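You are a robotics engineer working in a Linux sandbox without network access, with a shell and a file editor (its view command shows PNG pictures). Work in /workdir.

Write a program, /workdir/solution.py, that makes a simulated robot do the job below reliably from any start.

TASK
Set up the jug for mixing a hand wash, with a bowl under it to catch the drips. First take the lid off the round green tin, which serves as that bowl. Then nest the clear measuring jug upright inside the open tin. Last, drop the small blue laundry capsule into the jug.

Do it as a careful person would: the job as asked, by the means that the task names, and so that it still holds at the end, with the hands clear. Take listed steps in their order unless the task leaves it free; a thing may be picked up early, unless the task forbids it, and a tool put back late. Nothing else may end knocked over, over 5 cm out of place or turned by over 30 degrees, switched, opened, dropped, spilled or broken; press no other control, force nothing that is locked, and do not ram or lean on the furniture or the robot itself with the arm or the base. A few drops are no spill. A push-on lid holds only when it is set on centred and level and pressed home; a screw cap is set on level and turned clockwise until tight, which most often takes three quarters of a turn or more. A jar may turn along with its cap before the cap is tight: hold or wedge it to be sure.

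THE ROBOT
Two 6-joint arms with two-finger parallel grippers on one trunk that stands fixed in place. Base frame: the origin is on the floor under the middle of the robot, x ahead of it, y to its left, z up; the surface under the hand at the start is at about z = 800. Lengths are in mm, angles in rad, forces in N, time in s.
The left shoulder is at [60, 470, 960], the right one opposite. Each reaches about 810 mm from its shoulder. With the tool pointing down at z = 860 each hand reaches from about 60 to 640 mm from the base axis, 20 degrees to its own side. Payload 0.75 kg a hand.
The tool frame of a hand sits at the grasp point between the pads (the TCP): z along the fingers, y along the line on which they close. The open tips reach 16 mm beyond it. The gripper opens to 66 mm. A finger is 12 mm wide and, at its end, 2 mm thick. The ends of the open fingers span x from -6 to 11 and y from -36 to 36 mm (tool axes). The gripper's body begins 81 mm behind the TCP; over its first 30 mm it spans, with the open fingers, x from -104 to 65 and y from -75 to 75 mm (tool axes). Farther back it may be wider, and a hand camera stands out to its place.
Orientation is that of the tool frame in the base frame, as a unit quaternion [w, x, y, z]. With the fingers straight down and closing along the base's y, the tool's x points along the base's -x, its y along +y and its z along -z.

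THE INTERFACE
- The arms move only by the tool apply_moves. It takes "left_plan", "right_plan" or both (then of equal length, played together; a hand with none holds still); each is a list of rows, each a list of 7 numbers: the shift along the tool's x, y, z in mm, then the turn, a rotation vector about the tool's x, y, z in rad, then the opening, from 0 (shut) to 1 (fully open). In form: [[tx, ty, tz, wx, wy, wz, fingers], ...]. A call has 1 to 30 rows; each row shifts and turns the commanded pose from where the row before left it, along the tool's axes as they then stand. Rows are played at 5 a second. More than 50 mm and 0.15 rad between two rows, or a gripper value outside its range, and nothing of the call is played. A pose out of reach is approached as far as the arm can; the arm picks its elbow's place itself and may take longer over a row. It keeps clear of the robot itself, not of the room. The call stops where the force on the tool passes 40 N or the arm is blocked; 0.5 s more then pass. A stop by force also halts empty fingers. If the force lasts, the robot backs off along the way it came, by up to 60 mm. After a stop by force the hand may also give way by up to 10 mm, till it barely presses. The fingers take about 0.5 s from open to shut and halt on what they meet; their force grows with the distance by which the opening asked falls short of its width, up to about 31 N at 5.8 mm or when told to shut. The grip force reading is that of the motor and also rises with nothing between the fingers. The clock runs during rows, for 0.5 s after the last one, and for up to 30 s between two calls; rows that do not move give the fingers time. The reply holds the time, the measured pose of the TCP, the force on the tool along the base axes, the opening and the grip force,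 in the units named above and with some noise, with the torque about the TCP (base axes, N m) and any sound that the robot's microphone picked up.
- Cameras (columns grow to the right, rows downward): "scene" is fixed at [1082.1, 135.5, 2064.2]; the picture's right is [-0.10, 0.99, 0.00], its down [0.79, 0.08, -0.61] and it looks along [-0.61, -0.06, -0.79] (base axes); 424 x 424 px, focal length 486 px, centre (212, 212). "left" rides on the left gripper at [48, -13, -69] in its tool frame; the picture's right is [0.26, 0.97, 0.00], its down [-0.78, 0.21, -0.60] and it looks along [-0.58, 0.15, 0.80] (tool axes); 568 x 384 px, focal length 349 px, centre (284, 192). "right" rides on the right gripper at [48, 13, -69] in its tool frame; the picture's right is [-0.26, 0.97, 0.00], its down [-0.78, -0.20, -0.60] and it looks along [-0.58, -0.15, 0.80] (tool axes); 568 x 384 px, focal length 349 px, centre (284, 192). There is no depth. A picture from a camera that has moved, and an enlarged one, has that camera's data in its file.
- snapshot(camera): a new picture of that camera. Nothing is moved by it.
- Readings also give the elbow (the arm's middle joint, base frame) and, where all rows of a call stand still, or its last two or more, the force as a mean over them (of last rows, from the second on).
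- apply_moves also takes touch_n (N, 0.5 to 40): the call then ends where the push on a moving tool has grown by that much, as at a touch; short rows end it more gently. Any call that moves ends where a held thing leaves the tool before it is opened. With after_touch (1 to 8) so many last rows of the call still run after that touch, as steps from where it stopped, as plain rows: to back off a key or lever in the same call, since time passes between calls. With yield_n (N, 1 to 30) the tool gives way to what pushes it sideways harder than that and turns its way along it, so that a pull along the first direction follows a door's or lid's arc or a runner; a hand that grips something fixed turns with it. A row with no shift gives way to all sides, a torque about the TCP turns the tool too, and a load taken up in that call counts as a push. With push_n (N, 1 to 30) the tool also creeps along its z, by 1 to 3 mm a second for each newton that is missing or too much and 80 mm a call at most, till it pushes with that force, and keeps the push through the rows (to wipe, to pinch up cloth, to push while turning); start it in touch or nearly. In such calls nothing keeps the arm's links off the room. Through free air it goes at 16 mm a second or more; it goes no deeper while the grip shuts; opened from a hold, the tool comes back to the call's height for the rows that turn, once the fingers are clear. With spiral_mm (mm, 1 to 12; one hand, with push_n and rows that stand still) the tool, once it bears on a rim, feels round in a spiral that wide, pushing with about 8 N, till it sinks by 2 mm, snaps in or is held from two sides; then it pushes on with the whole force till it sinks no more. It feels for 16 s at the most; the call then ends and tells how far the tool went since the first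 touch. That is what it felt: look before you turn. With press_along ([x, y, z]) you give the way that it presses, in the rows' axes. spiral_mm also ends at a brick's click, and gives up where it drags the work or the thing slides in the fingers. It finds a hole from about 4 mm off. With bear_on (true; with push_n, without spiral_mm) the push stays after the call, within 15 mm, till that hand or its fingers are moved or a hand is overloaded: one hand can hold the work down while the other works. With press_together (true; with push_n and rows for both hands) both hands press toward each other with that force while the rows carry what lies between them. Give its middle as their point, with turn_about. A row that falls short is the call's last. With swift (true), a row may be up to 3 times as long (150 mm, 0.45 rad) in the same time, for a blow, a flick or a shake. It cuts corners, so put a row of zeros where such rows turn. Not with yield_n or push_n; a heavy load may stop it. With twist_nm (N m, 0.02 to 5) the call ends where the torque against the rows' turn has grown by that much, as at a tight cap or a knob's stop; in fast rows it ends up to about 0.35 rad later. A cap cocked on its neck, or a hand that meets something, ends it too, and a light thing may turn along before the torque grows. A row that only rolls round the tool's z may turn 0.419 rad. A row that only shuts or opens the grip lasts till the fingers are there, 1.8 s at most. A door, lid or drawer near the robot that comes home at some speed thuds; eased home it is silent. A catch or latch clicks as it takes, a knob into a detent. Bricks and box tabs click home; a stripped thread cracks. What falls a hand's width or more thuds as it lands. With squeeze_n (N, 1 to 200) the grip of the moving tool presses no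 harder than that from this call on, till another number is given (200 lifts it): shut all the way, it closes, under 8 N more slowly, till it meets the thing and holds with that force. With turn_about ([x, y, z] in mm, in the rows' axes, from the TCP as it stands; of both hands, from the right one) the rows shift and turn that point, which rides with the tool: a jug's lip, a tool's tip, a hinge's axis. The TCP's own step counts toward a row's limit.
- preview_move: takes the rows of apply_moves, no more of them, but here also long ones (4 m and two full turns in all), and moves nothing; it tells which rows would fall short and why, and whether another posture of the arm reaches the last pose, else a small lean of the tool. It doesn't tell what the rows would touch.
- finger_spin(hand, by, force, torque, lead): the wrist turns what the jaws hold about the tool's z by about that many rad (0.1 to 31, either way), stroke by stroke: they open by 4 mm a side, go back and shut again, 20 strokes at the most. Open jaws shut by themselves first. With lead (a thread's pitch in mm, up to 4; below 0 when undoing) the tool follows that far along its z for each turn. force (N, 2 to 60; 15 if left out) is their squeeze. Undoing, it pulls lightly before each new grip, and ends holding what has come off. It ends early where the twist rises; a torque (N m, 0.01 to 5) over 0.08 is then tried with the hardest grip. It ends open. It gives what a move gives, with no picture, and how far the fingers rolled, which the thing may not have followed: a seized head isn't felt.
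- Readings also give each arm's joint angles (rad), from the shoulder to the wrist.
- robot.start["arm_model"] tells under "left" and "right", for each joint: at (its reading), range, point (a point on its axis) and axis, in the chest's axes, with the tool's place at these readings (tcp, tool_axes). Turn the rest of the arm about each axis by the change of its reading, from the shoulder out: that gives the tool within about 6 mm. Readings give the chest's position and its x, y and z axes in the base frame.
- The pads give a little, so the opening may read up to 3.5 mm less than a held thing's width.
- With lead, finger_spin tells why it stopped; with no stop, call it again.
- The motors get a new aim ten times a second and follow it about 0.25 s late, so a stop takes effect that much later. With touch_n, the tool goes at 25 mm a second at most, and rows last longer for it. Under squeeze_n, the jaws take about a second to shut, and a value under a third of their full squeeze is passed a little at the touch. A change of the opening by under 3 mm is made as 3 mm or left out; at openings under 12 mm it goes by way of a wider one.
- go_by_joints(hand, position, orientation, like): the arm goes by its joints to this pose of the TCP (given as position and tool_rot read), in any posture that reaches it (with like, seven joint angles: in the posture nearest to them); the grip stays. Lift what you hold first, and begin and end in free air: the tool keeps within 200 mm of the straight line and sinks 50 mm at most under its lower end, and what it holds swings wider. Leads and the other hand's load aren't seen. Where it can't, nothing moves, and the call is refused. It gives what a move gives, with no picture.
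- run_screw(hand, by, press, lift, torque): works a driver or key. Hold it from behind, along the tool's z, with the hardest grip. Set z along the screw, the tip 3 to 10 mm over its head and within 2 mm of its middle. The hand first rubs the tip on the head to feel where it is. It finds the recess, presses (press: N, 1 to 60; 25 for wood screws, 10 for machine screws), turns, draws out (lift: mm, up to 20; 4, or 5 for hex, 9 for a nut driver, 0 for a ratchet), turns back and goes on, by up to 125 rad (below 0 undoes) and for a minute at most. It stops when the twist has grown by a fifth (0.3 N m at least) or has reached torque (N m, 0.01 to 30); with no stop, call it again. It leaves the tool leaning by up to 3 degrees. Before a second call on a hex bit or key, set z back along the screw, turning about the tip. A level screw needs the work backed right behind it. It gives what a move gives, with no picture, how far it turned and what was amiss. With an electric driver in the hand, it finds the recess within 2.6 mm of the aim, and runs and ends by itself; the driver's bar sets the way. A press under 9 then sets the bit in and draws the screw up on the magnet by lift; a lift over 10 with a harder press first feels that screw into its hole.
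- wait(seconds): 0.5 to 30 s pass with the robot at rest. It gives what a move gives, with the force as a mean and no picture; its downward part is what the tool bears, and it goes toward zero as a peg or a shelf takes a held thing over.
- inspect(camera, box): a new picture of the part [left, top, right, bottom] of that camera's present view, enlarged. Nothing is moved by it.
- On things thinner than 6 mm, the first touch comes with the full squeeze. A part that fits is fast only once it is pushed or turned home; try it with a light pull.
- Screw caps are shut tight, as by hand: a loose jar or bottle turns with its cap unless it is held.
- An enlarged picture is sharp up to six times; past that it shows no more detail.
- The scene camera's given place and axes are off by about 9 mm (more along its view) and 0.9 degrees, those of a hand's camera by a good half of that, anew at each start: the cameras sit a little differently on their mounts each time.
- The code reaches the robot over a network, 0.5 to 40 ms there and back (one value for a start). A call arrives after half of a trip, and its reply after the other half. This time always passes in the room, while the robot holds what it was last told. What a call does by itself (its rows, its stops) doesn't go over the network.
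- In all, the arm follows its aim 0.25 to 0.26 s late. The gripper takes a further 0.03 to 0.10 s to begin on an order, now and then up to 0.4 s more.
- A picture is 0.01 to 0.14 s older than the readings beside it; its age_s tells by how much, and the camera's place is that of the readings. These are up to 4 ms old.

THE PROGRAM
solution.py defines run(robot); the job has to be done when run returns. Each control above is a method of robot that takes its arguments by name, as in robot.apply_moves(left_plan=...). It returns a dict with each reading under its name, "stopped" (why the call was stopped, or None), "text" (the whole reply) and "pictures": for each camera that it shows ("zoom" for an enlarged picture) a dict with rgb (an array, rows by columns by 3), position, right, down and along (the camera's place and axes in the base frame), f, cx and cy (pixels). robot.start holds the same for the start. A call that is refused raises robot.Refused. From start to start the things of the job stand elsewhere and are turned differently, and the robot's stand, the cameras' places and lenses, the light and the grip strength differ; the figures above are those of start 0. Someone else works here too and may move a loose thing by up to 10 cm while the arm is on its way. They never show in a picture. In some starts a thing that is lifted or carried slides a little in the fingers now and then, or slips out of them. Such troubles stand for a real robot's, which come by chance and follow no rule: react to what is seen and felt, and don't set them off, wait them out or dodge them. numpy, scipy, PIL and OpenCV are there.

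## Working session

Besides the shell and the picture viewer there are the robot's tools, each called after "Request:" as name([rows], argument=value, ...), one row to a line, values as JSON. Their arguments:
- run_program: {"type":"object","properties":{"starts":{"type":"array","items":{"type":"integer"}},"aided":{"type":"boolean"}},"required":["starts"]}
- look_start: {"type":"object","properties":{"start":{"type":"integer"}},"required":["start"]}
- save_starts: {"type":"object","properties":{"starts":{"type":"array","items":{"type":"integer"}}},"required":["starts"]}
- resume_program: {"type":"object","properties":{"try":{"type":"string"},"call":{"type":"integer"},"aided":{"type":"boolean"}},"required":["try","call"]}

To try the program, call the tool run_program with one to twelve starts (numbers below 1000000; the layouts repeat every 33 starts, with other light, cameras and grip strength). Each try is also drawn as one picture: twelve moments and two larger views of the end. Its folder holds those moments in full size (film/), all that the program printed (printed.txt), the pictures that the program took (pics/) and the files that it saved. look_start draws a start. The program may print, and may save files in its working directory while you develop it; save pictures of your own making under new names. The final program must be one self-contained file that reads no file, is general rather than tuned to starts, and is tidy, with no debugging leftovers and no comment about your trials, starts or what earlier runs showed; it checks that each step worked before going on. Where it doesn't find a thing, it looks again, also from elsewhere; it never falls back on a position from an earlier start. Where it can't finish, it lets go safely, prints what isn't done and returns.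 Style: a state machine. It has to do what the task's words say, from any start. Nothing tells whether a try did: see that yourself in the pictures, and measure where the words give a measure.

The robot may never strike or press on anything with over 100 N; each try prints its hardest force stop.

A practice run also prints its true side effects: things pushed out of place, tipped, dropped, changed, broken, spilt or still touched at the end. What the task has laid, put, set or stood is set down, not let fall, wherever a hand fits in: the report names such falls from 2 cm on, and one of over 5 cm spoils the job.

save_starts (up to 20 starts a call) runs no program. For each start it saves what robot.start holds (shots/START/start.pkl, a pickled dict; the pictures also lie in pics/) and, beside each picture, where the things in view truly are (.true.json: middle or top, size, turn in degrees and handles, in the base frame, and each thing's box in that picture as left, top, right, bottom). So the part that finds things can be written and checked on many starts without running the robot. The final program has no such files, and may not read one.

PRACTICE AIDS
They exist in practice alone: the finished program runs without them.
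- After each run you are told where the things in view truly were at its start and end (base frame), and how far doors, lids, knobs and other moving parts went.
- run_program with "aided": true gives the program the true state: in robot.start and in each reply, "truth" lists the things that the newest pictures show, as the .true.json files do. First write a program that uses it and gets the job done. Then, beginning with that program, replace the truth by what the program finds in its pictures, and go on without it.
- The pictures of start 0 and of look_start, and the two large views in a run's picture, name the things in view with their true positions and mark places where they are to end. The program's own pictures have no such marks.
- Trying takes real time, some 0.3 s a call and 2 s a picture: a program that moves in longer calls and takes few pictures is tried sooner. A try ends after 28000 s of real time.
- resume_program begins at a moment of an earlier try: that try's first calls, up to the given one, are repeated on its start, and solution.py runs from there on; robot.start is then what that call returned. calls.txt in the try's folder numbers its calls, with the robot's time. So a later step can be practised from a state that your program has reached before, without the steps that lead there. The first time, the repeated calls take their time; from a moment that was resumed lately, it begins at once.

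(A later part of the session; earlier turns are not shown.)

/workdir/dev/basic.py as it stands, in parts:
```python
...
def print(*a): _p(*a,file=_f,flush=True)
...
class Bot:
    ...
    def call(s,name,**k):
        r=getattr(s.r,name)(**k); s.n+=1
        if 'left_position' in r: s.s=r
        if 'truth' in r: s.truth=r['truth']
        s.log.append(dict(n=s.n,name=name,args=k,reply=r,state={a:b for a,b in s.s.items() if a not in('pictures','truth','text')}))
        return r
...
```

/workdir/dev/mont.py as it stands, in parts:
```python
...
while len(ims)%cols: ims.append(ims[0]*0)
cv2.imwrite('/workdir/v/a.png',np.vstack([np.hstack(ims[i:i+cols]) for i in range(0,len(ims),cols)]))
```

```bash
cd /workdir && for s in 5 14 16 24; do echo == $s; awk '/^plan/{n++} n==1' runs/007_start$s/out.txt | grep -v "mending tin" | head -17 | cut -c1-200 | sed 's/\.0,/,/g;s/truth measuring//;s/ \[\]$//'; done
```

```text
== 5
plan left [-100.    0.    0.] 1 379.5241994322072 538.0673879426135
42  ->[ 284.4  488.4 1064. ] 34.0 [286.4, 494.8, 1072.7] F [7.8, 3.1, 6.7] gap 66.0 0.1 
44  ->[334.  482.3 984. ] 35.6 [331.4, 477.4, 987.8] F [-1, 1.2, 6.7] gap 45.9 0.0 
46  ->[334.  482.3 974. ] 36.4 [334.6, 481.3, 973.3] F [1.8, -0.8, 8.0] gap 45.9 0.0 
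47  ->[334.  482.3 934. ] 37.9 [336.6, 483, 934.9] F [1.5, -1.4, 7.5] gap 45.9 0.0 
     jug [313, 424, 872.0] -177.0 0 [800, 945.0]
49 grip 0 39.3 [336.2, 483, 934.1] F [0.6, 0.1, 10.5] gap 2.4 30.0 
     jug [314, 425, 874.0] -176.0 1 [799, 948.0]
51  ->[ 334.   482.3 1024. ] 41.7 [332.8, 483.9, 1010.0] F [1.9, -2.1, -10.2] gap 2.4 29.8 
     jug [308, 425, 951.0] -176.0 3 [873, 1028.0]
53  ->[ 371.1   98.6 1026. ] 47.5 [368.7, 100.3, 1032.5] F [-13, 16, -9.6] gap 2.4 29.4 
55  ->[ 371.1   98.6 1021. ] 48.2 [370.2, 96.3, 1024.0] F [-2.6, 1.9, 2.3] gap 2.4 29.3 
     jug [345, 33, 967.0] -177.0 3 [890, 1044.0]
58  ->[371.1  98.6 952. ] 50.9 [374.7, 96.8, 964.9] F [2.4, -2, 14.0] gap 7.1 30.5 
     jug [353, 20, 929.0] -177.0 22 [835, 1023.0]
   touch [(963.7, 14.8), (960.3, 13.6), (957.6, 15.1), (954.2, 14.9), (950.6, 13.6), (948.1, 14.6), (944.9, 13.9), (941.4, 14.6), (938.1, 14.5), (935.5, 13.3), (930.2, 11.7), (929, 13.8), (926.6, 14
73 touched 61.2 [376.4, 95.8, 925.9] F [2.3, 0, 14.9] gap 12.6 30.5 
== 14
plan right [100.  40.   0.] -1 559.9259784178342 340.4273814527551
42  ->[ 316.2   73.  1064. ] 40.1 [320.9, 64.8, 1062.3] F [-5.7, -20.9, -7.0] gap 66.0 0.0 
44  ->[351.5  88.1 984. ] 41.5 [350.7, 90.9, 992.2] F [-1, 2.4, 5.9] gap 46.0 0.0 
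46  ->[356.5  70.1 974. ] 42.5 [356.2, 72.4, 945.6] F [8.2, 24.2, -1.1] gap 46.0 0.0 
47  ->[356.5  70.1 934. ] 43.4 [357.9, 69.9, 933.4] F [9.7, 22.9, -1.3] gap 46.0 0.0 
     jug [333, 60, 872.0] -161.0 0 [800, 945.0]
49 grip 0 44.8 [357.4, 70, 933.3] F [8.5, 22.3, -1.9] gap 0.0 24.4 
     jug [333, 60, 872.0] -161.0 0 [800, 945.0]
51  ->[ 356.5   70.1 1024. ] 47.4 [356.2, 68, 1018.0] F [-1.1, 0.1, -8.3] gap 0.0 24.4 
     jug [333, 60, 872.0] -161.0 0 [800, 945.0]
53  ->[ 395.2 -262.2 1026. ] 52.6 [397.7, -261, 1037.0] F [12.4, 8.1, 0.7] gap 0.0 23.4 
55  ->[ 395.2 -262.2 1021. ] 53.6 [394.4, -264.8, 1024.7] F [8.5, 2.8, 5.3] gap 0.0 24.0 
     jug [333, 60, 872.0] -161.0 0 [800, 945.0]
58  ->[ 395.2 -262.2  952. ] 56.2 [396.6, -261.7, 958.7] F [0.3, 0.3, 7.6] gap 0.0 23.4 
     jug [333, 60, 872.0] -161.0 0 [800, 945.0]
   touch [(954.9, 7.7), (952.2, 7.7), (948.9, 8.0), (945.1, 6.9), (942.1, 8.6), (939.4, 7.2), (935.6, 7.5), (932.9, 6.9), (929.4, 8.6), (926.8, 8.4), (924.5, 6.9), (921.4, 7.3), (918, 7.7), (915.4, 
73 touched 66.8 [396.4, -259.5, 915.4] F [1.1, -0.1, 7.4] gap 0.0 24.5 
== 16
plan left [-60.  40.   0.] -1 321.9485312866712 593.6199545878326
45  ->[ 298.4  259.2 1064. ] 41.7 [296.8, 262.2, 1067.5] F [1, 2.2, 7.5] gap 66.0 0.1 
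47  ->[299.9 220.8 984. ] 43.0 [299.6, 220.5, 987.0] F [1.8, 1.5, 6.5] gap 46.0 0.1 
49  ->[348.8 265.9 974. ] 44.2 [342.1, 265.8, 968.3] F [-11.7, 1.7, -2.4] gap 46.0 0.1 
50  ->[348.8 265.9 934. ] 45.7 [357, 258, 957.9] F [-6.8, 3, 28.3] gap 45.3 0.0 
     jug [428, 275, 873.0] -107.0 1 [799, 946.0]
52 grip 0 47.0 [354.8, 262.4, 937.4] F [-1.1, -0.9, 4.8] gap 0.0 22.8 
     jug [429, 277, 872.0] -107.0 0 [800, 945.0]
54  ->[ 348.8  265.9 1024. ] 49.4 [347.9, 266.8, 1009.8] F [-0.7, -1.1, -9.2] gap 0.0 22.9 
     jug [429, 277, 872.0] -107.0 0 [800, 945.0]
56  ->[ 361.6 -140.1 1026. ] 55.6 [363.6, -137.3, 1035.7] F [-16.4, 29.5, -10.0] gap 0.0 22.9 
58  ->[ 361.6 -140.1 1021. ] 56.6 [362.5, -141.7, 1023.0] F [6, -8.7, 6.1] gap 0.0 22.7 
     jug [429, 277, 872.0] -107.0 0 [800, 945.0]
61  ->[ 361.6 -140.1  952. ] 58.9 [359.7, -139.9, 926.8] F [15.7, -29.5, 0.3] gap 0.0 22.7 
     jug [429, 277, 872.0] -107.0 0 [800, 945.0]
   touch [(926.8, 0.9), (924.8, 1.8), (921.7, 0.2), (921.8, 1.0), (922.2, 2.6), (920.6, 3.1), (921.1, 3.1), (919.9, 3.3), (919.3, 3.6), (915.5, 2.9), (914.5, 4.2), (914, 5.0), (910.5, 4.8), (910.3, 
76 touched 69.2 [360.1, -142.2, 910.3] F [4.9, -9, 5.6] gap 0.0 22.8 
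== 24
plan right [40. 30.  0.] 1 534.8964270549134 376.31980523352144
41  ->[ 321.3    5.2 1064. ] 36.6 [317.8, 0.8, 1064.1] F [-8.1, -14.7, -5.5] gap 65.9 0.0 
43  ->[327.9  48.  984. ] 38.0 [328, 47.9, 985.6] F [-8.8, -17.1, -2.9] gap 46.0 0.1 
45  ->[340.9  19.  974. ] 39.1 [340.3, 25.9, 956.6] F [10.7, 19.3, -0.1] gap 46.0 0.1 
46  ->[340.9  19.  934. ] 40.2 [340, 23.8, 955.5] F [8.1, 18, 9.4] gap 46.0 0.0 
     jug [401, -8, 872.0] 129.0 0 [800, 945.0]
48 grip 0 41.5 [342.2, 18.2, 950.1] F [-5.1, -4.5, -1.0] gap 0.0 24.6 
     jug [401, -8, 872.0] 129.0 0 [800, 945.0]
50  ->[ 340.9   19.  1024. ] 43.6 [342.8, 18.3, 1001.9] F [1, 0.6, -8.8] gap 0.0 24.2 
     jug [401, -8, 872.0] 129.0 0 [800, 945.0]
52  ->[ 358.3 -236.9 1026. ] 47.8 [357.7, -236.6, 1034.6] F [11.1, 7.2, 2.0] gap 0.0 24.6 
54  ->[ 358.3 -236.9 1021. ] 48.5 [357, -238.8, 1031.0] F [4, 0.1, 5.8] gap 0.0 24.7 
     jug [401, -8, 872.0] 129.0 0 [800, 945.0]
57  ->[ 358.3 -236.9  952. ] 51.2 [358.5, -236.7, 952.0] F [0.1, -1.5, 6.6] gap 0.0 25.1 
     jug [401, -8, 872.0] 129.0 0 [800, 945.0]
   touch [(949.7, 6.5), (946.2, 7.6), (943.3, 7.1), (940.1, 7.6), (936.9, 7.6), (934.9, 7.3), (931.3, 7.0), (928.7, 7.0), (925.5, 6.9), (922.3, 7.7), (919.4, 7.8), (916.3, 7.3), (913.2, 7.0), (910.6, 
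72 touched 61.2 [358.9, -236.1, 910.6] F [0.3, 0.5, 7.8] gap 0.0 24.5 
```

```bash
cd /workdir && cat > dev/lag.py <<'EOF'
import pickle,numpy as np,sys
from scipy.spatial.transform import Rotation as Ro
np.set_printoptions(precision=0,suppress=True,linewidth=200)
J=[0,1,3,4,5,6]
class M:
    def __init__(s,m):
        s.at=np.array(m['at'])[J];s.P=np.array(m['point'])[J]+[0,0,960];s.A=np.array(m['axis'])[J];s.A/=np.linalg.norm(s.A,axis=1)[:,None]
        s.p=np.array(m['tcp'])+[0,0,960];s.R=Ro.from_matrix(np.array(m['tool_axes']).T).as_matrix()
    def fk(s,q):
        R=np.eye(3);t=np.zeros(3);ax=[];pt=[]
        for i in range(6):
            ax.append(R@s.A[i]);pt.append(R@s.P[i]+t)
            r=Ro.from_rotvec(s.A[i]*(q[i]-s.at[i])).as_matrix()
            t=t+R@(s.P[i]-r@s.P[i]);R=R@r
        p=R@s.p+t;ax=np.array(ax)
        return p,R@s.R,np.vstack([np.cross(ax,p-np.array(pt)).T,ax.T])
    def ik(s,p,R,q):
        q=q.copy()
        for i in range(30):
            a,b,Jm=s.fk(q);e=np.r_[p-a,Ro.from_matrix(R@b.T).as_rotvec()]
            W=np.r_[1,1,1,300,300,300.];Jw=Jm*W[:,None]
            q+=np.linalg.solve(Jw.T@Jw+25*np.eye(6),Jw.T@(e*W))
        return q
if __name__=='__main__':
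    s=int(sys.argv[1]);h=sys.argv[2]
    st=pickle.load(open(f'shots/{s}/start.pkl','rb'));L=pickle.load(open(f'runs/007_start{s}/log.pkl','rb'))
    m=M(st['arm_model'][h]);p,R,_=m.fk(m.at);qc=m.at.copy()
    for e in L:
        if e['name']!='apply_moves' or h+'_plan' not in e['args']: continue
        for r in e['args'][h+'_plan']:
            p=p+R@r[:3];R=R@Ro.from_rotvec(r[3:6]).as_matrix()
        r=e['reply'];q=np.array(r[h+'_joint angles'])[J];q0=qc;qc=m.ik(p,R,q)
        if len(e['args'][h+'_plan'])>1 or e['n']%4==0: print(e['n'],len(e['args'][h+'_plan']),'dq',(qc-q0)*1000,'lag',(qc-q)*1000,'perr',p-r[h+'_position'],'fk',m.fk(q)[0]-r[h+'_position'],(r['stopped'] or '')[:20])
EOF
python3 dev/lag.py 14 right | head -42
```

```text
2 8 dq [-965. -441.  469.   -3.  -38. -964.] lag [  1. -14.  15. -12. -11.   0.] perr [-2. -2. -1.] fk [-0. -0.  0.] 
7 13 dq [ 815.  387.  213.  -17. -598.  114.] lag [ 3. 13. -6. -2. -5. -5.] perr [ 2.  2. -2.] fk [ 0. -0.  0.] 
9 4 dq [   4.  270. -139.   15. -132.  -12.] lag [  1.  13. -12.  -5.   0.  -2.] perr [ 3.  2. -2.] fk [-0.  0.  0.] 
12 1 dq [ -3.  17.  49.  -3. -55.   5.] lag [ 0. 12.  7. -8. -2.  7.] perr [-2. -3. -7.] fk [-0.  0. -0.] 
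16 1 dq [-0.  5.  4. -0. -9.  0.] lag [ 0. 12.  6. -1. -5.  4.] perr [-2. -1. -6.] fk [-0. -0.  0.] 
19 3 dq [ 0.  0. -0. -0.  0.  0.] lag [-2.  7.  4.  1.  2.  5.] perr [-2. -2. -4.] fk [ 0.  0. -0.] 
21 9 dq [  0. -69. -81.   1. 150.  -1.] lag [ -2. -32.  -3.   2.  -1.   4.] perr [ 2.  2. 14.] fk [-0.  0.  0.] 
24 13 dq [-478. -361.  434.   27. -118.  -15.] lag [ -8. -18.   4.  -5.  -4.   1.] perr [ 1. -3.  4.] fk [ 0. -0.  0.] 
25 8 dq [  -3.  183.  125.  -24. -294.   13.] lag [ -3.  18.   5. -23.  -7.  15.] perr [-1. -5. -7.] fk [-0. -0. -0.] 
28 1 dq [ -0.   8.   3.  -0. -11.  -0.] lag [ -3.  14.   7. -16.  -4.  12.] perr [-3. -4. -6.] fk [ 0.  0. -0.] 
32 1 dq [ -0.   8.   3.  -0. -11.  -0.] lag [ -3.  16.   6. -17.  -5.  12.] perr [-3. -4. -6.] fk [-1. -0.  0.] 
35 3 dq [ 0. -0. -0.  0.  0.  0.] lag [ 3. 26. 11. -8. -7. 14.] perr [-6. -2. -9.] fk [ 0. -0.  1.] 
36 5 dq [   1. -144.  -77.    1.  221.   -0.] lag [ -3. -19. -12.  -7.   8.   4.] perr [ 5. -1.  9.] fk [0. 0. 0.] 
38 6 dq [   5. -387. -396.    1.  784.    3.] lag [  3. -12.  -1. -10.  -5.   5.] perr [-0. -1.  3.] fk [ 0.  0. -0.] 
39 3 dq [-338.   -5. -189.   -2.  192. -105.] lag [ -1.  -4. -14. -15.   3.   0.] perr [-0. -3.  5.] fk [ 0. -0. -0.] 
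42 15 dq [1362.  893. -586. -473. -823. 1016.] lag [  0.   6.  -4.   4. -10.  -4.] perr [ 0.  3. -1.] fk [ 0. -0.  0.] 
44 4 dq [ -49.  138.   28.   -2. -191.   32.] lag [ -4.  13.   4.   5. -12.   4.] perr [ 1.  1. -9.] fk [-1.  0.  0.] 
46 2 dq [-25. -47. 137. -14. -74.  30.] lag [ -2. -37.  10.  -2.  -9.   9.] perr [ 1. -1. 19.] fk [ 0. -0. -0.] 
47 2 dq [ -0. -14.  83. -66. -96.  85.] lag [ -2. -41.  17.   2. -16.   2.] perr [-0. -1. 20.] fk [-0.  0. -0.] 
49 3 dq [-0.  0. -0.  0.  0. -0.] lag [ -2. -39.  11.   2.  -9.   2.] perr [ 0. -1. 20.] fk [-0. -0. -1.] 
51 10 dq [  -0.  -65. -198.  119.  230. -177.] lag [ -3. -38. -10.  13.   4. -14.] perr [-0. -2. 26.] fk [ 0. -0. -0.] 
53 23 dq [-676. -783. 1028.  605. -362. -927.] lag [ -7. -16.   9.   9.  -2. -15.] perr [-1. -3.  3.] fk [ 0.  0. -0.] 
55 2 dq [ 20.  13.  35. -66. -35.  50.] lag [  4.  -3.   9. -10. -10.   6.] perr [-0. -0. -1.] fk [ 1. -0.  0.] 
58 10 dq [   7.  123.  146.   58. -261.  -60.] lag [  2.  12.  11. -10. -13.   4.] perr [-1. -1. -8.] fk [ 0.  0. -0.] 
60 1 dq [ -0.   6.   5.   6. -11.  -7.] lag [ -0.  13.  10.  -7. -12.   2.] perr [-1. -1. -7.] fk [-0.  0.  0.] 
64 1 dq [ -0.   7.   5.   9. -12.  -9.] lag [-3.  9. 10. -3. -7. -2.] perr [-1. -3. -6.] fk [-0.  0.  0.] 
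68 1 dq [ -0.   7.   5.  14. -12. -14.] lag [-3.  7.  8. -6. -4. -3.] perr [-1. -3. -5.] fk [-0.  0. -0.] 
72 1 dq [ -0.   8.   4.  24. -11. -25.] lag [-4. 11.  9. -8. -9.  3.] perr [-1. -3. -6.] fk [ 0. -0.  0.] 
75 3 dq [ 0.  0. -0.  0. -0. -0.] lag [ -4.   2.   7. -15.   2.   6.] perr [-1. -3. -3.] fk [ 0. -0.  1.] 
76 8 dq [   2. -146. -125. -211.  266.  218.] lag [ -4. -19. -13. -15.  10.   6.] perr [ 3. -1. 12.] fk [-0.  0.  1.] 
78 4 dq [  -3. -311. -187.  -53.  496.   64.] lag [  0.  -9. -28.  -7.  17.   6.] perr [ 0. -1. 12.] fk [-0.  0. -1.] 
79 7 dq [-647.  121. -455.  -50. 1023. -169.] lag [  2.  14. -22. -22.  12.  -7.] perr [ 2. -4.  3.] fk [ 0.  0. -0.] 
82 10 dq [ 764.  838. -512. -108. -442.  652.] lag [ 2.  8. -3. -9. -8.  1.] perr [ 3.  1. -3.] fk [ 0. -0. -0.] 
84 7 dq [   2.  332.  -42.   -8. -308.   35.] lag [  1.   6. -12.  -5.  -7.  -2.] perr [ 3.  3. -0.] fk [-0.  0. -1.] 
87 4 dq [ -3.  20.  44.   3. -44.   3.] lag [ -3.   2.  12.  -6. -10.  -3.] perr [-0. -4. -5.] fk [-0. -0. -0.] 
92 1 dq [-0.  4.  2. -0. -7.  1.] lag [ -3.   3.  20.  -7. -16.   2.] perr [-1. -4. -7.] fk [-0.  0.  0.] 
95 6 dq [-0. -0.  0. -0. -0.  0.] lag [-1. -3. 14. -5. -9. -3.] perr [-0. -2. -1.] fk [ 0. -0.  1.] 
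97 10 dq [   2. -209. -264.    9.  464.  -45.] lag [  0. -61.  34.  -5. -23.  -6.] perr [-3. -3. 24.] fk [-0. -0.  0.] 
99 19 dq [ 441.  -53.  124.   68. -399. -535.] lag [  5.   6. -13.   7.  -2.  -5.] perr [-2.  4.  2.] fk [-0. -0.  0.] 
100 2 dq [ -6.  69. -29.  32.  -8.  -6.] lag [-1.  2. -5. 12. -1. -9.] perr [-1.  2.  1.] fk [-0.  0.  0.] 
102 9 dq [  -5.   32.  182.    4. -209.   -7.] lag [ -2.   6.   9.  14.   1. -16.] perr [-2. -2. -7.] fk [ 0. -0.  0.] 
105 3 dq [-0.  0. -0. -0.  0. -0.] lag [ -0.   6.   9.  14.  -6. -16.] perr [-2. -1. -6.] fk [ 1. -0.  0.] 
```

```bash
cd /workdir && cat > dev/lag2.py <<'EOF'
import sys;sys.path.insert(0,'dev')
from lag import *
np.set_printoptions(precision=1,suppress=True,linewidth=200)
D=[]
for s in [1,5,13,14,16,24,26,28]:
    st=pickle.load(open(f'shots/{s}/start.pkl','rb'));L=pickle.load(open(f'runs/007_start{s}/log.pkl','rb'))
    for h in ['left','right']:
        m=M(st['arm_model'][h]);p,R,_=m.fk(m.at);qp=m.at.copy()
        for e in L:
            if e['name']!='apply_moves' or h+'_plan' not in e['args']: continue
            r=e['reply']
            if r['stopped']: break
            q=np.array(r[h+'_joint angles'])[J];P=[(p,R)]
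            for w in e['args'][h+'_plan']:
                p=p+R@w[:3];R=R@Ro.from_rotvec(w[3:6]).as_matrix();P.append((p,R))
            qc=m.ik(p,R,q);ql=m.ik(*P[-2],q)
            pm,Rm,_=m.fk(q);S=m.P[1];W=pm-200*Rm[:,2];E=np.array(r[h+'_elbow']);u=(W-S)*[1,1,0];u/=np.linalg.norm(u)
            G=pm-120*Rm[:,2]
            D.append((s,h,q-qp,qc-ql,qc-q,(G-S)@u,(G-E)@u,len(P)-1,np.linalg.norm(p-200*R[:,2]-S)));qp=q
for j in range(6):
    for sg in (1,-1):
        X=[d for d in D if d[2][j]*sg>0.03 and d[3][j]*sg>0.003 and d[8]<590]
        y=np.array([d[4][j] for d in X])*1000;x=np.array([d[5] if j!=2 else d[6] for d in X]);v=np.array([abs(d[3][j]) for d in X])
        A=np.c_[np.ones(len(x)),x/100,v*10];c=np.linalg.lstsq(A,y,rcond=None)[0];res=y-A@c
        print(j,sg,len(X),'mean',y.mean().round(1),'fit',c,'sd',res.std().round(1))
        if j==1: print('   ',{(s,h[0]):round(float(np.mean([r for r,d in zip(res,X) if d[:2]==(s,h)])),1) for s,h in sorted(set(d[:2] for d in X))})
EOF
python3 dev/lag2.py; for s in 1 5 13 14 16 24 26 28; do echo == $s; grep -m1 -A5 "grip 0 " runs/007_start$s/out.txt | cut -c1-150 | sed 's/\.0,/,/g;s/truth//;s/ \[\]$//' | awk 'NR==1||NR==4{sub(/.*gap/,"gap")} {printf "%s |",$0}' | tr -s ' '; echo; done
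```

```text
0 1 28 mean 5.9 fit [25.4 -4.3 -3. ] sd 5.5
0 -1 55 mean 43.2 fit [305.5 -66.  -79.9] sd 147.9
1 1 68 mean 31.1 fit [171.  -30.2 -16.3] sd 85.9
    {(1, 'r'): -2.8, (5, 'l'): 223.7, (13, 'r'): -31.3, (14, 'r'): -21.9, (16, 'l'): -22.0, (16, 'r'): -19.2, (24, 'r'): -14.0, (26, 'l'): -23.7, (26, 'r'): 10.9, (28, 'l'): -33.3, (28, 'r'): -17.6}
1 -1 63 mean 6.6 fit [  2.1 -23.3 273.3] sd 101.2
    {(1, 'r'): -30.2, (5, 'l'): 274.6, (5, 'r'): -140.5, (13, 'l'): -139.7, (13, 'r'): -6.7, (14, 'r'): -5.5, (16, 'l'): -4.6, (16, 'r'): -10.7, (24, 'l'): -193.1, (24, 'r'): -16.7, (26, 'l'): -12.0, (26, 'r'): -0.6, (28, 'l'): -17.8, (28, 'r'): -15.9}
2 1 77 mean -39.9 fit [-155.5   83.8 -454.6] sd 147.5
2 -1 89 mean -19.3 fit [-66.   14.    7.3] sd 77.7
3 1 35 mean -4.2 fit [-25.8   5.4   4.1] sd 10.3
3 -1 34 mean -12.6 fit [-25.8   4.  -17.3] sd 7.6
4 1 83 mean 8.3 fit [18.1 -2.7  0.2] sd 19.0
4 -1 93 mean -2.8 fit [34.4 -7.8 -7. ] sd 26.7
5 1 27 mean 7.8 fit [24.2 -4.   8.3] sd 7.5
5 -1 69 mean 28.2 fit [189.3 -35.5 -66.2] sd 103.5
== 1
gap 19.5 33.5 | lid [445, -126, 863.0] -90.0 0 [846, 880.0] | mending tin [445, -126, 830.0] -90.0 0 [800, 860.0] |gap 19.2 33.0 ['heard: pop'] | lid [444, -128, 893.0] -91.0 2 [873, 913.0] | mending tin [444, -127, 830.0] -90.0 0 [800, 860.0] |
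== 5
gap 19.0 30.1 | lid [367, 39, 863.0] -90.0 0 [846, 880.0] | mending tin [367, 39, 830.0] -90.0 0 [800, 860.0] |gap 19.0 30.5 ['heard: pop'] | lid [362, 44, 887.0] -90.0 3 [865, 908.0] | mending tin [364, 41, 830.0] -90.0 0 [800, 860.0] |
== 13
gap 19.1 33.0 | lid [371, -277, 863.0] -90.0 1 [845, 881.0] | mending tin [370, -277, 830.0] -90.0 0 [800, 861.0] |gap 19.1 32.8 ['heard: pop'] | lid [366, -279, 898.0] -89.0 2 [878, 917.0] | mending tin [365, -280, 830.0] -89.0 0 [800, 860.0] |
== 14
gap 19.1 32.3 | lid [372, -206, 863.0] -90.0 1 [845, 881.0] | mending tin [372, -206, 830.0] -90.0 0 [800, 860.0] |gap 19.2 32.0 ['heard: pop'] | lid [369, -210, 896.0] -90.0 2 [875, 917.0] | mending tin [368, -211, 830.0] -90.0 0 [800, 860.0] |
== 16
gap 18.9 29.3 | lid [423, -128, 863.0] -89.0 0 [846, 880.0] | mending tin [423, -128, 830.0] -89.0 0 [800, 860.0] |gap 18.6 29.8 ['heard: pop'] | lid [419, -132, 883.0] -89.0 2 [863, 904.0] | mending tin [419, -132, 830.0] -89.0 0 [800, 860.0] |
== 24
gap 18.9 33.2 | lid [419, -246, 863.0] -90.0 0 [846, 880.0] | mending tin [419, -246, 830.0] -90.0 0 [800, 860.0] |gap 18.9 33.3 ['heard: pop'] | lid [415, -249, 894.0] -90.0 2 [873, 915.0] | mending tin [415, -249, 830.0] -90.0 0 [800, 860.0] |
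== 26
gap 19.3 32.0 | lid [423, -44, 863.0] -90.0 0 [846, 880.0] | mending tin [423, -44, 830.0] -90.0 0 [800, 860.0] |gap 19.3 32.0 ['heard: pop'] | lid [420, -49, 889.0] -90.0 2 [868, 909.0] | mending tin [420, -48, 830.0] -90.0 0 [800, 860.0] |
== 28
gap 19.1 26.5 | lid [375, -85, 863.0] -90.0 0 [846, 880.0] | mending tin [375, -85, 830.0] -90.0 0 [800, 860.0] |gap 19.1 26.0 ['heard: pop'] | lid [373, -90, 888.0] -90.0 3 [866, 910.0] | mending tin [373, -89, 830.0] -90.0 0 [800, 860.0] |
```

```bash
cd /workdir && python3 - <<'EOF'
import pickle,glob,collections,re
c=collections.Counter();ex={}
for f in sorted(glob.glob('runs/00[5-7]*/log.pkl')):
    for e in pickle.load(open(f,'rb')):
        for l in e['reply']['text'].split('\n'):
            if re.match(r'(left_|right_|clock|chest|taken|\d\.\d+ times|(left|right) joints allow)',l): continue
            k=re.sub(r'[-\d.]+','#',l); c[k]+=1; ex.setdefault(k,(f[5:16],e['n'],l,e['reply']['stopped'] is not None))
for k in c: print(c[k],ex[k])
EOF
sed -i "s/            if r\['stopped'\]: break/            if r['stopped'] or 'short' in r['text']: break/; s/and d\[8\]<590\]/and d[8]<590 and abs(d[4]).max()<0.09]/" dev/lag2.py; python3 dev/lag2.py
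```

```text
10 ('005_start0/', 19, 'heard: pop', False)
41 ('007_start1/', 83, 'stops so far: 1, the hardest at 40 N', True)
2 ('007_start1/', 83, 'stopped in row 4 (right hand): the force on the tool passed its limit at 40 N (the readings are from after the stop); the commanded pose is now the measured one', True)
1 ('007_start14', 105, 'heard: thud', False)
8 ('007_start26', 83, 'the right forearm leant on something, up to 14 N', False)
1 ('007_start26', 92, 'right hand out of reach, approached as far as the arm can: row 7 (row 7: the arm is stretched; short by 18.0 mm and 0.017 rad)', False)
1 ('007_start26', 100, "right hand out of reach, approached as far as the arm can: row 1 (row 1: the arm can't take that pose from this posture; short by 0.0 mm and 0.052 rad)", False)
4 ('007_start5/', 24, 'left hand out of reach, approached as far as the arm can: row 5 (row 5: the arm is stretched; short by 14.0 mm and 0.0 rad)', False)
0 1 28 mean 5.9 fit [25.4 -4.3 -3. ] sd 5.5
0 -1 52 mean 6.3 fit [ 0.6 -0.8  7.9] sd 9.0
1 1 65 mean 11.4 fit [24.5 -3.2  2.2] sd 7.4
    {(1, 'r'): -0.7, (5, 'l'): -2.8, (13, 'r'): -6.8, (14, 'r'): -1.4, (16, 'l'): 7.6, (16, 'r'): 0.5, (24, 'r'): -0.4, (26, 'l'): 3.5, (26, 'r'): 6.1, (28, 'l'): -4.0, (28, 'r'): 4.8}
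1 -1 60 mean -20.4 fit [ 1.2 -7.1  7.6] sd 6.6
    {(1, 'r'): -1.3, (5, 'l'): -4.5, (5, 'r'): -9.7, (13, 'l'): -8.6, (13, 'r'): -3.3, (14, 'r'): -0.6, (16, 'l'): 3.9, (16, 'r'): 4.4, (24, 'l'): -8.6, (24, 'r'): 1.9, (26, 'l'): 2.6, (26, 'r'): 4.8, (28, 'l'): -1.3, (28, 'r'): 1.7}
2 1 72 mean 7.9 fit [ 2.3  2.  -1.8] sd 6.4
2 -1 88 mean -11.1 fit [-21.    3.4  -0.5] sd 9.8
3 1 32 mean -4.0 fit [-34.4   7.    9.7] sd 10.4
3 -1 33 mean -12.4 fit [-25.8   4.1 -17.3] sd 7.7
4 1 82 mean 6.3 fit [ 8.5 -1.4  5.2] sd 7.3
4 -1 90 mean -7.4 fit [-5.2 -0.1 -4.6] sd 5.8
5 1 27 mean 7.8 fit [24.2 -4.   8.3] sd 7.5
5 -1 66 mean 4.8 fit [20.7 -4.1 -3.5] sd 9.5
```

```bash
cd /workdir && cat > dev/data.py <<'EOF'
import pickle,glob,numpy as np,cv2
def pics(run):
    """yield (n, cam, pic, state, truth dict, entry)"""
    for e in pickle.load(open(f'{run}/log.pkl','rb')):
        for k,p in e['reply'].get('pictures',{}).items():
            yield e['n'],e['args'].get('camera'),p,e['state'],{t['name']:t for t in e['reply'].get('truth',[])},e
def sheet(ims,cols,w=None,out='/workdir/v/a.png'):
    w=w or ims[0].shape[1]
    ims=[cv2.resize(i,(w,int(i.shape[0]*w/i.shape[1])),interpolation=cv2.INTER_AREA if w<=i.shape[1] else cv2.INTER_CUBIC) for i in ims]
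    ims=[i if i.ndim==3 else np.dstack([i]*3) for i in ims]
    rows=[]
    for k in range(0,len(ims),cols):
        r=ims[k:k+cols];h=max(i.shape[0] for i in r);t=np.zeros((h,w*cols,3),np.uint8)
        for j,i in enumerate(r): t[:i.shape[0],j*w:j*w+w]=i
        rows.append(t)
    cv2.imwrite(out,np.vstack(rows)[...,::-1])
def lab(im,t,g=0.75):
    im=(255*(im/255.)**g).astype(np.uint8);cv2.putText(im,str(t),(3,18),0,0.6,(255,255,0),2);return im
EOF
python3 - <<'EOF'
import sys;sys.path.insert(0,'dev')
from data import *
ims=[]
for s in [1,13,26,28]:
    P=list(pics(f'runs/007_start{s}'))
    i=[k for k,p in enumerate(P) if p[5]['name']=='snapshot' and p[1]=='scene'][1]
    ims+=[lab(P[i+k][2]['rgb'],s,1) for k in (2,3)]
sheet(ims,2)
EOF
```

```text
(no output)
```

View /workdir/v/a.png

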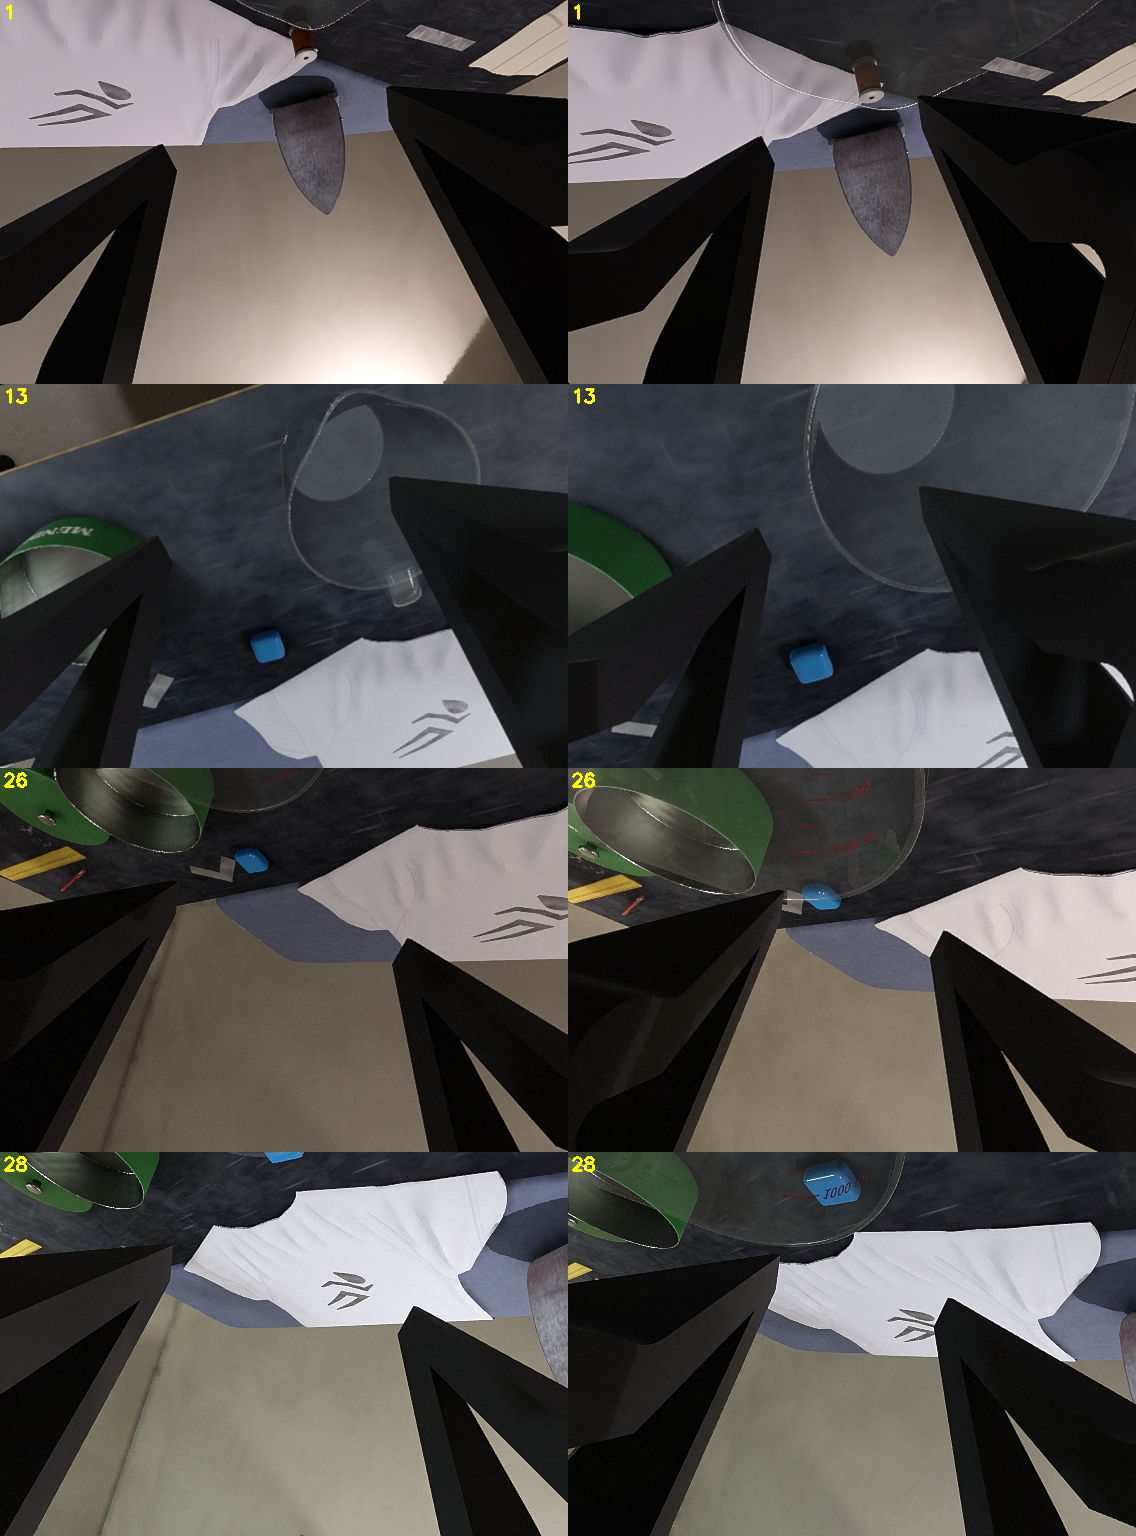

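```bash
cd /workdir && python3 - <<'EOF'
import pickle,numpy as np
for s in [14,16,24]:
    L=pickle.load(open(f'runs/007_start{s}/log.pkl','rb'));h='left' if s==16 else 'right'
    n0={14:42,16:45,24:41}[s]
    print(s,[ (e['n'],e['state']['clock'],int(e['state'][h+'_position'][2]),[[int(v) for v in t['centre'][:2]] for t in e['reply']['truth'] if t['name']=='measuring jug']) for e in L if n0<=e['n']<=n0+7 and e['name']=='apply_moves'])
EOF
for s in 1 13 26 28; do echo == $s; awk '/^plan/{n++} n==1' runs/007_start$s/out.txt | grep -E "plan|jug|grip 0 " | head -8 | sed 's/\.0,/,/g;s/truth measuring jug//;s/ \[\]$//;s/.*gap/gap/' | tr -s ' ' | tr '\n' '|'; echo; done; grep "mending tin" runs/007_start5/out.txt | head -5
```

```text
14 [(42, 40.1, 1062, [[311, 135]]), (44, 41.5, 992, [[313, 128]]), (46, 42.5, 945, [[333, 60]]), (47, 43.4, 933, [[333, 60]]), (49, 44.8, 933, [[333, 60]])]
16 [(45, 41.7, 1067, [[352, 215]]), (47, 43.0, 987, [[401, 261]]), (49, 44.2, 968, [[419, 279]]), (50, 45.7, 957, [[428, 275]]), (52, 47.0, 937, [[429, 277]])]
24 [(41, 36.6, 1064, [[376, 47]]), (43, 38.0, 985, [[389, 18]]), (45, 39.1, 956, [[400, -7]]), (46, 40.2, 955, [[401, -8]]), (48, 41.5, 950, [[401, -8]])]
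== 1
plan right [100. 40. 0.] -1 544.2047262428318 439.61159656290897| [305, 120, 872.0] -154.0 0 [800, 945.0]|gap 3.2 33.5 | [293, 130, 873.0] -150.0 0 [800, 946.0]| [292, 128, 926.0] -150.0 3 [849, 1003.0]| [422, -132, 955.0] -150.0 3 [878, 1033.0]| [419, -128, 903.0] -149.0 1 [828, 978.0]| [419, -124, 877.0] -149.0 0 [804, 949.0]|
== 13
plan right [-100. 0. 0.] -1 530.0713884250923 414.16800531175625| [326, 0, 872.0] 8.0 0 [800, 945.0]|gap 2.3 33.1 | [327, 4, 876.0] 8.0 4 [798, 953.0]| [322, 1, 943.0] 9.0 2 [867, 1019.0]| [380, -275, 964.0] 9.0 4 [886, 1043.0]| [382, -273, 907.0] 8.0 5 [825, 988.0]| [383, -273, 881.0] 9.0 5 [800, 962.0]|
== 26
plan left [-40. 40. 0.] 1 364.11834790997716 538.9716100108932| [354, 191, 872.0] 84.0 0 [800, 945.0]|gap 5.3 32.2 | [348, 193, 874.0] 76.0 2 [798, 949.0]| [349, 199, 944.0] 76.0 2 [870, 1019.0]| [423, -31, 966.0] 78.0 2 [890, 1042.0]| [421, -31, 891.0] 77.0 2 [816, 966.0]| [422, -33, 878.0] 77.0 2 [802, 954.0]|
== 28
plan left [-40. 40. 15.] 1 362.05997905352297 537.8733779034156| [364, 247, 872.0] 78.0 0 [800, 945.0]|gap 5.2 26.1 | [362, 250, 874.0] 74.0 2 [797, 950.0]| [366, 244, 943.0] 74.0 7 [859, 1027.0]| [380, -80, 966.0] 89.0 9 [879, 1053.0]| [379, -80, 890.0] 89.0 8 [804, 976.0]| [381, -81, 880.0] 88.0 7 [795, 966.0]|
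    truth mending tin [367.0, 39.0, 830.0] -90.0 0 [800.0, 860.0]
    truth mending tin [364.0, 41.0, 830.0] -90.0 0 [800.0, 860.0]
    truth mending tin [364.0, 41.0, 830.0] -90.0 0 [800.0, 860.0]
    truth mending tin [376.0, 11.0, 830.0] -90.0 0 [800.0, 860.0]
    truth mending tin [385.0, -18.0, 830.0] -91.0 0 [800.0, 860.0]
```

```bash
cd /workdir && python3 - <<'EOF'
import sys;sys.path.insert(0,'dev')
from data import *
P=list(pics('runs/007_start5'))
ims=[lab(p[2]['rgb'],p[0]) for p in P if p[0] in(40,41,50,52,56,57,59)]
ims=[cv2.copyMakeBorder(i,0,0,0,627-424,0) if i.shape[1]==424 else i for i in ims]
sheet(ims[1:],3,440)
for p in P:
    if 50<=p[0]<=59: print(p[0],{k:(v['centre'],v['tilt'],v.get('handles')) for k,v in p[4].items() if k in('measuring jug','lid','mending tin')})
EOF
```

```text
50 {'mending tin': ([364.0, 41.0, 830.0], 0, None), 'measuring jug': ([314.0, 425.0, 874.0], 1, [[233.0, 420.0, 881.0]])}
52 {'mending tin': ([364.0, 41.0, 830.0], 0, None), 'measuring jug': ([308.0, 425.0, 951.0], 3, [[228.0, 420.0, 961.0]])}
54 {'mending tin': ([364.0, 41.0, 830.0], 0, None), 'measuring jug': ([344.0, 38.0, 975.0], 2, [[264.0, 34.0, 982.0]]), 'lid': ([389.0, -50.0, 851.0], 29, [[390.0, -56.0, 862.0]])}
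56 {'mending tin': ([364.0, 41.0, 830.0], 0, None), 'measuring jug': ([345.0, 33.0, 967.0], 3, [[264.0, 29.0, 975.0]]), 'lid': ([389.0, -50.0, 851.0], 29, [[390.0, -56.0, 862.0]])}
57 {'mending tin': ([364.0, 41.0, 830.0], 0, None), 'measuring jug': ([345.0, 33.0, 967.0], 3, [[265.0, 29.0, 976.0]]), 'lid': ([389.0, -50.0, 851.0], 29, [[390.0, -56.0, 862.0]])}
59 {'mending tin': ([376.0, 11.0, 830.0], 0, None), 'measuring jug': ([353.0, 20.0, 929.0], 22, [[272.0, 18.0, 932.0]]), 'lid': ([401.0, -90.0, 893.0], 17, [[400.0, -87.0, 905.0]])}
```

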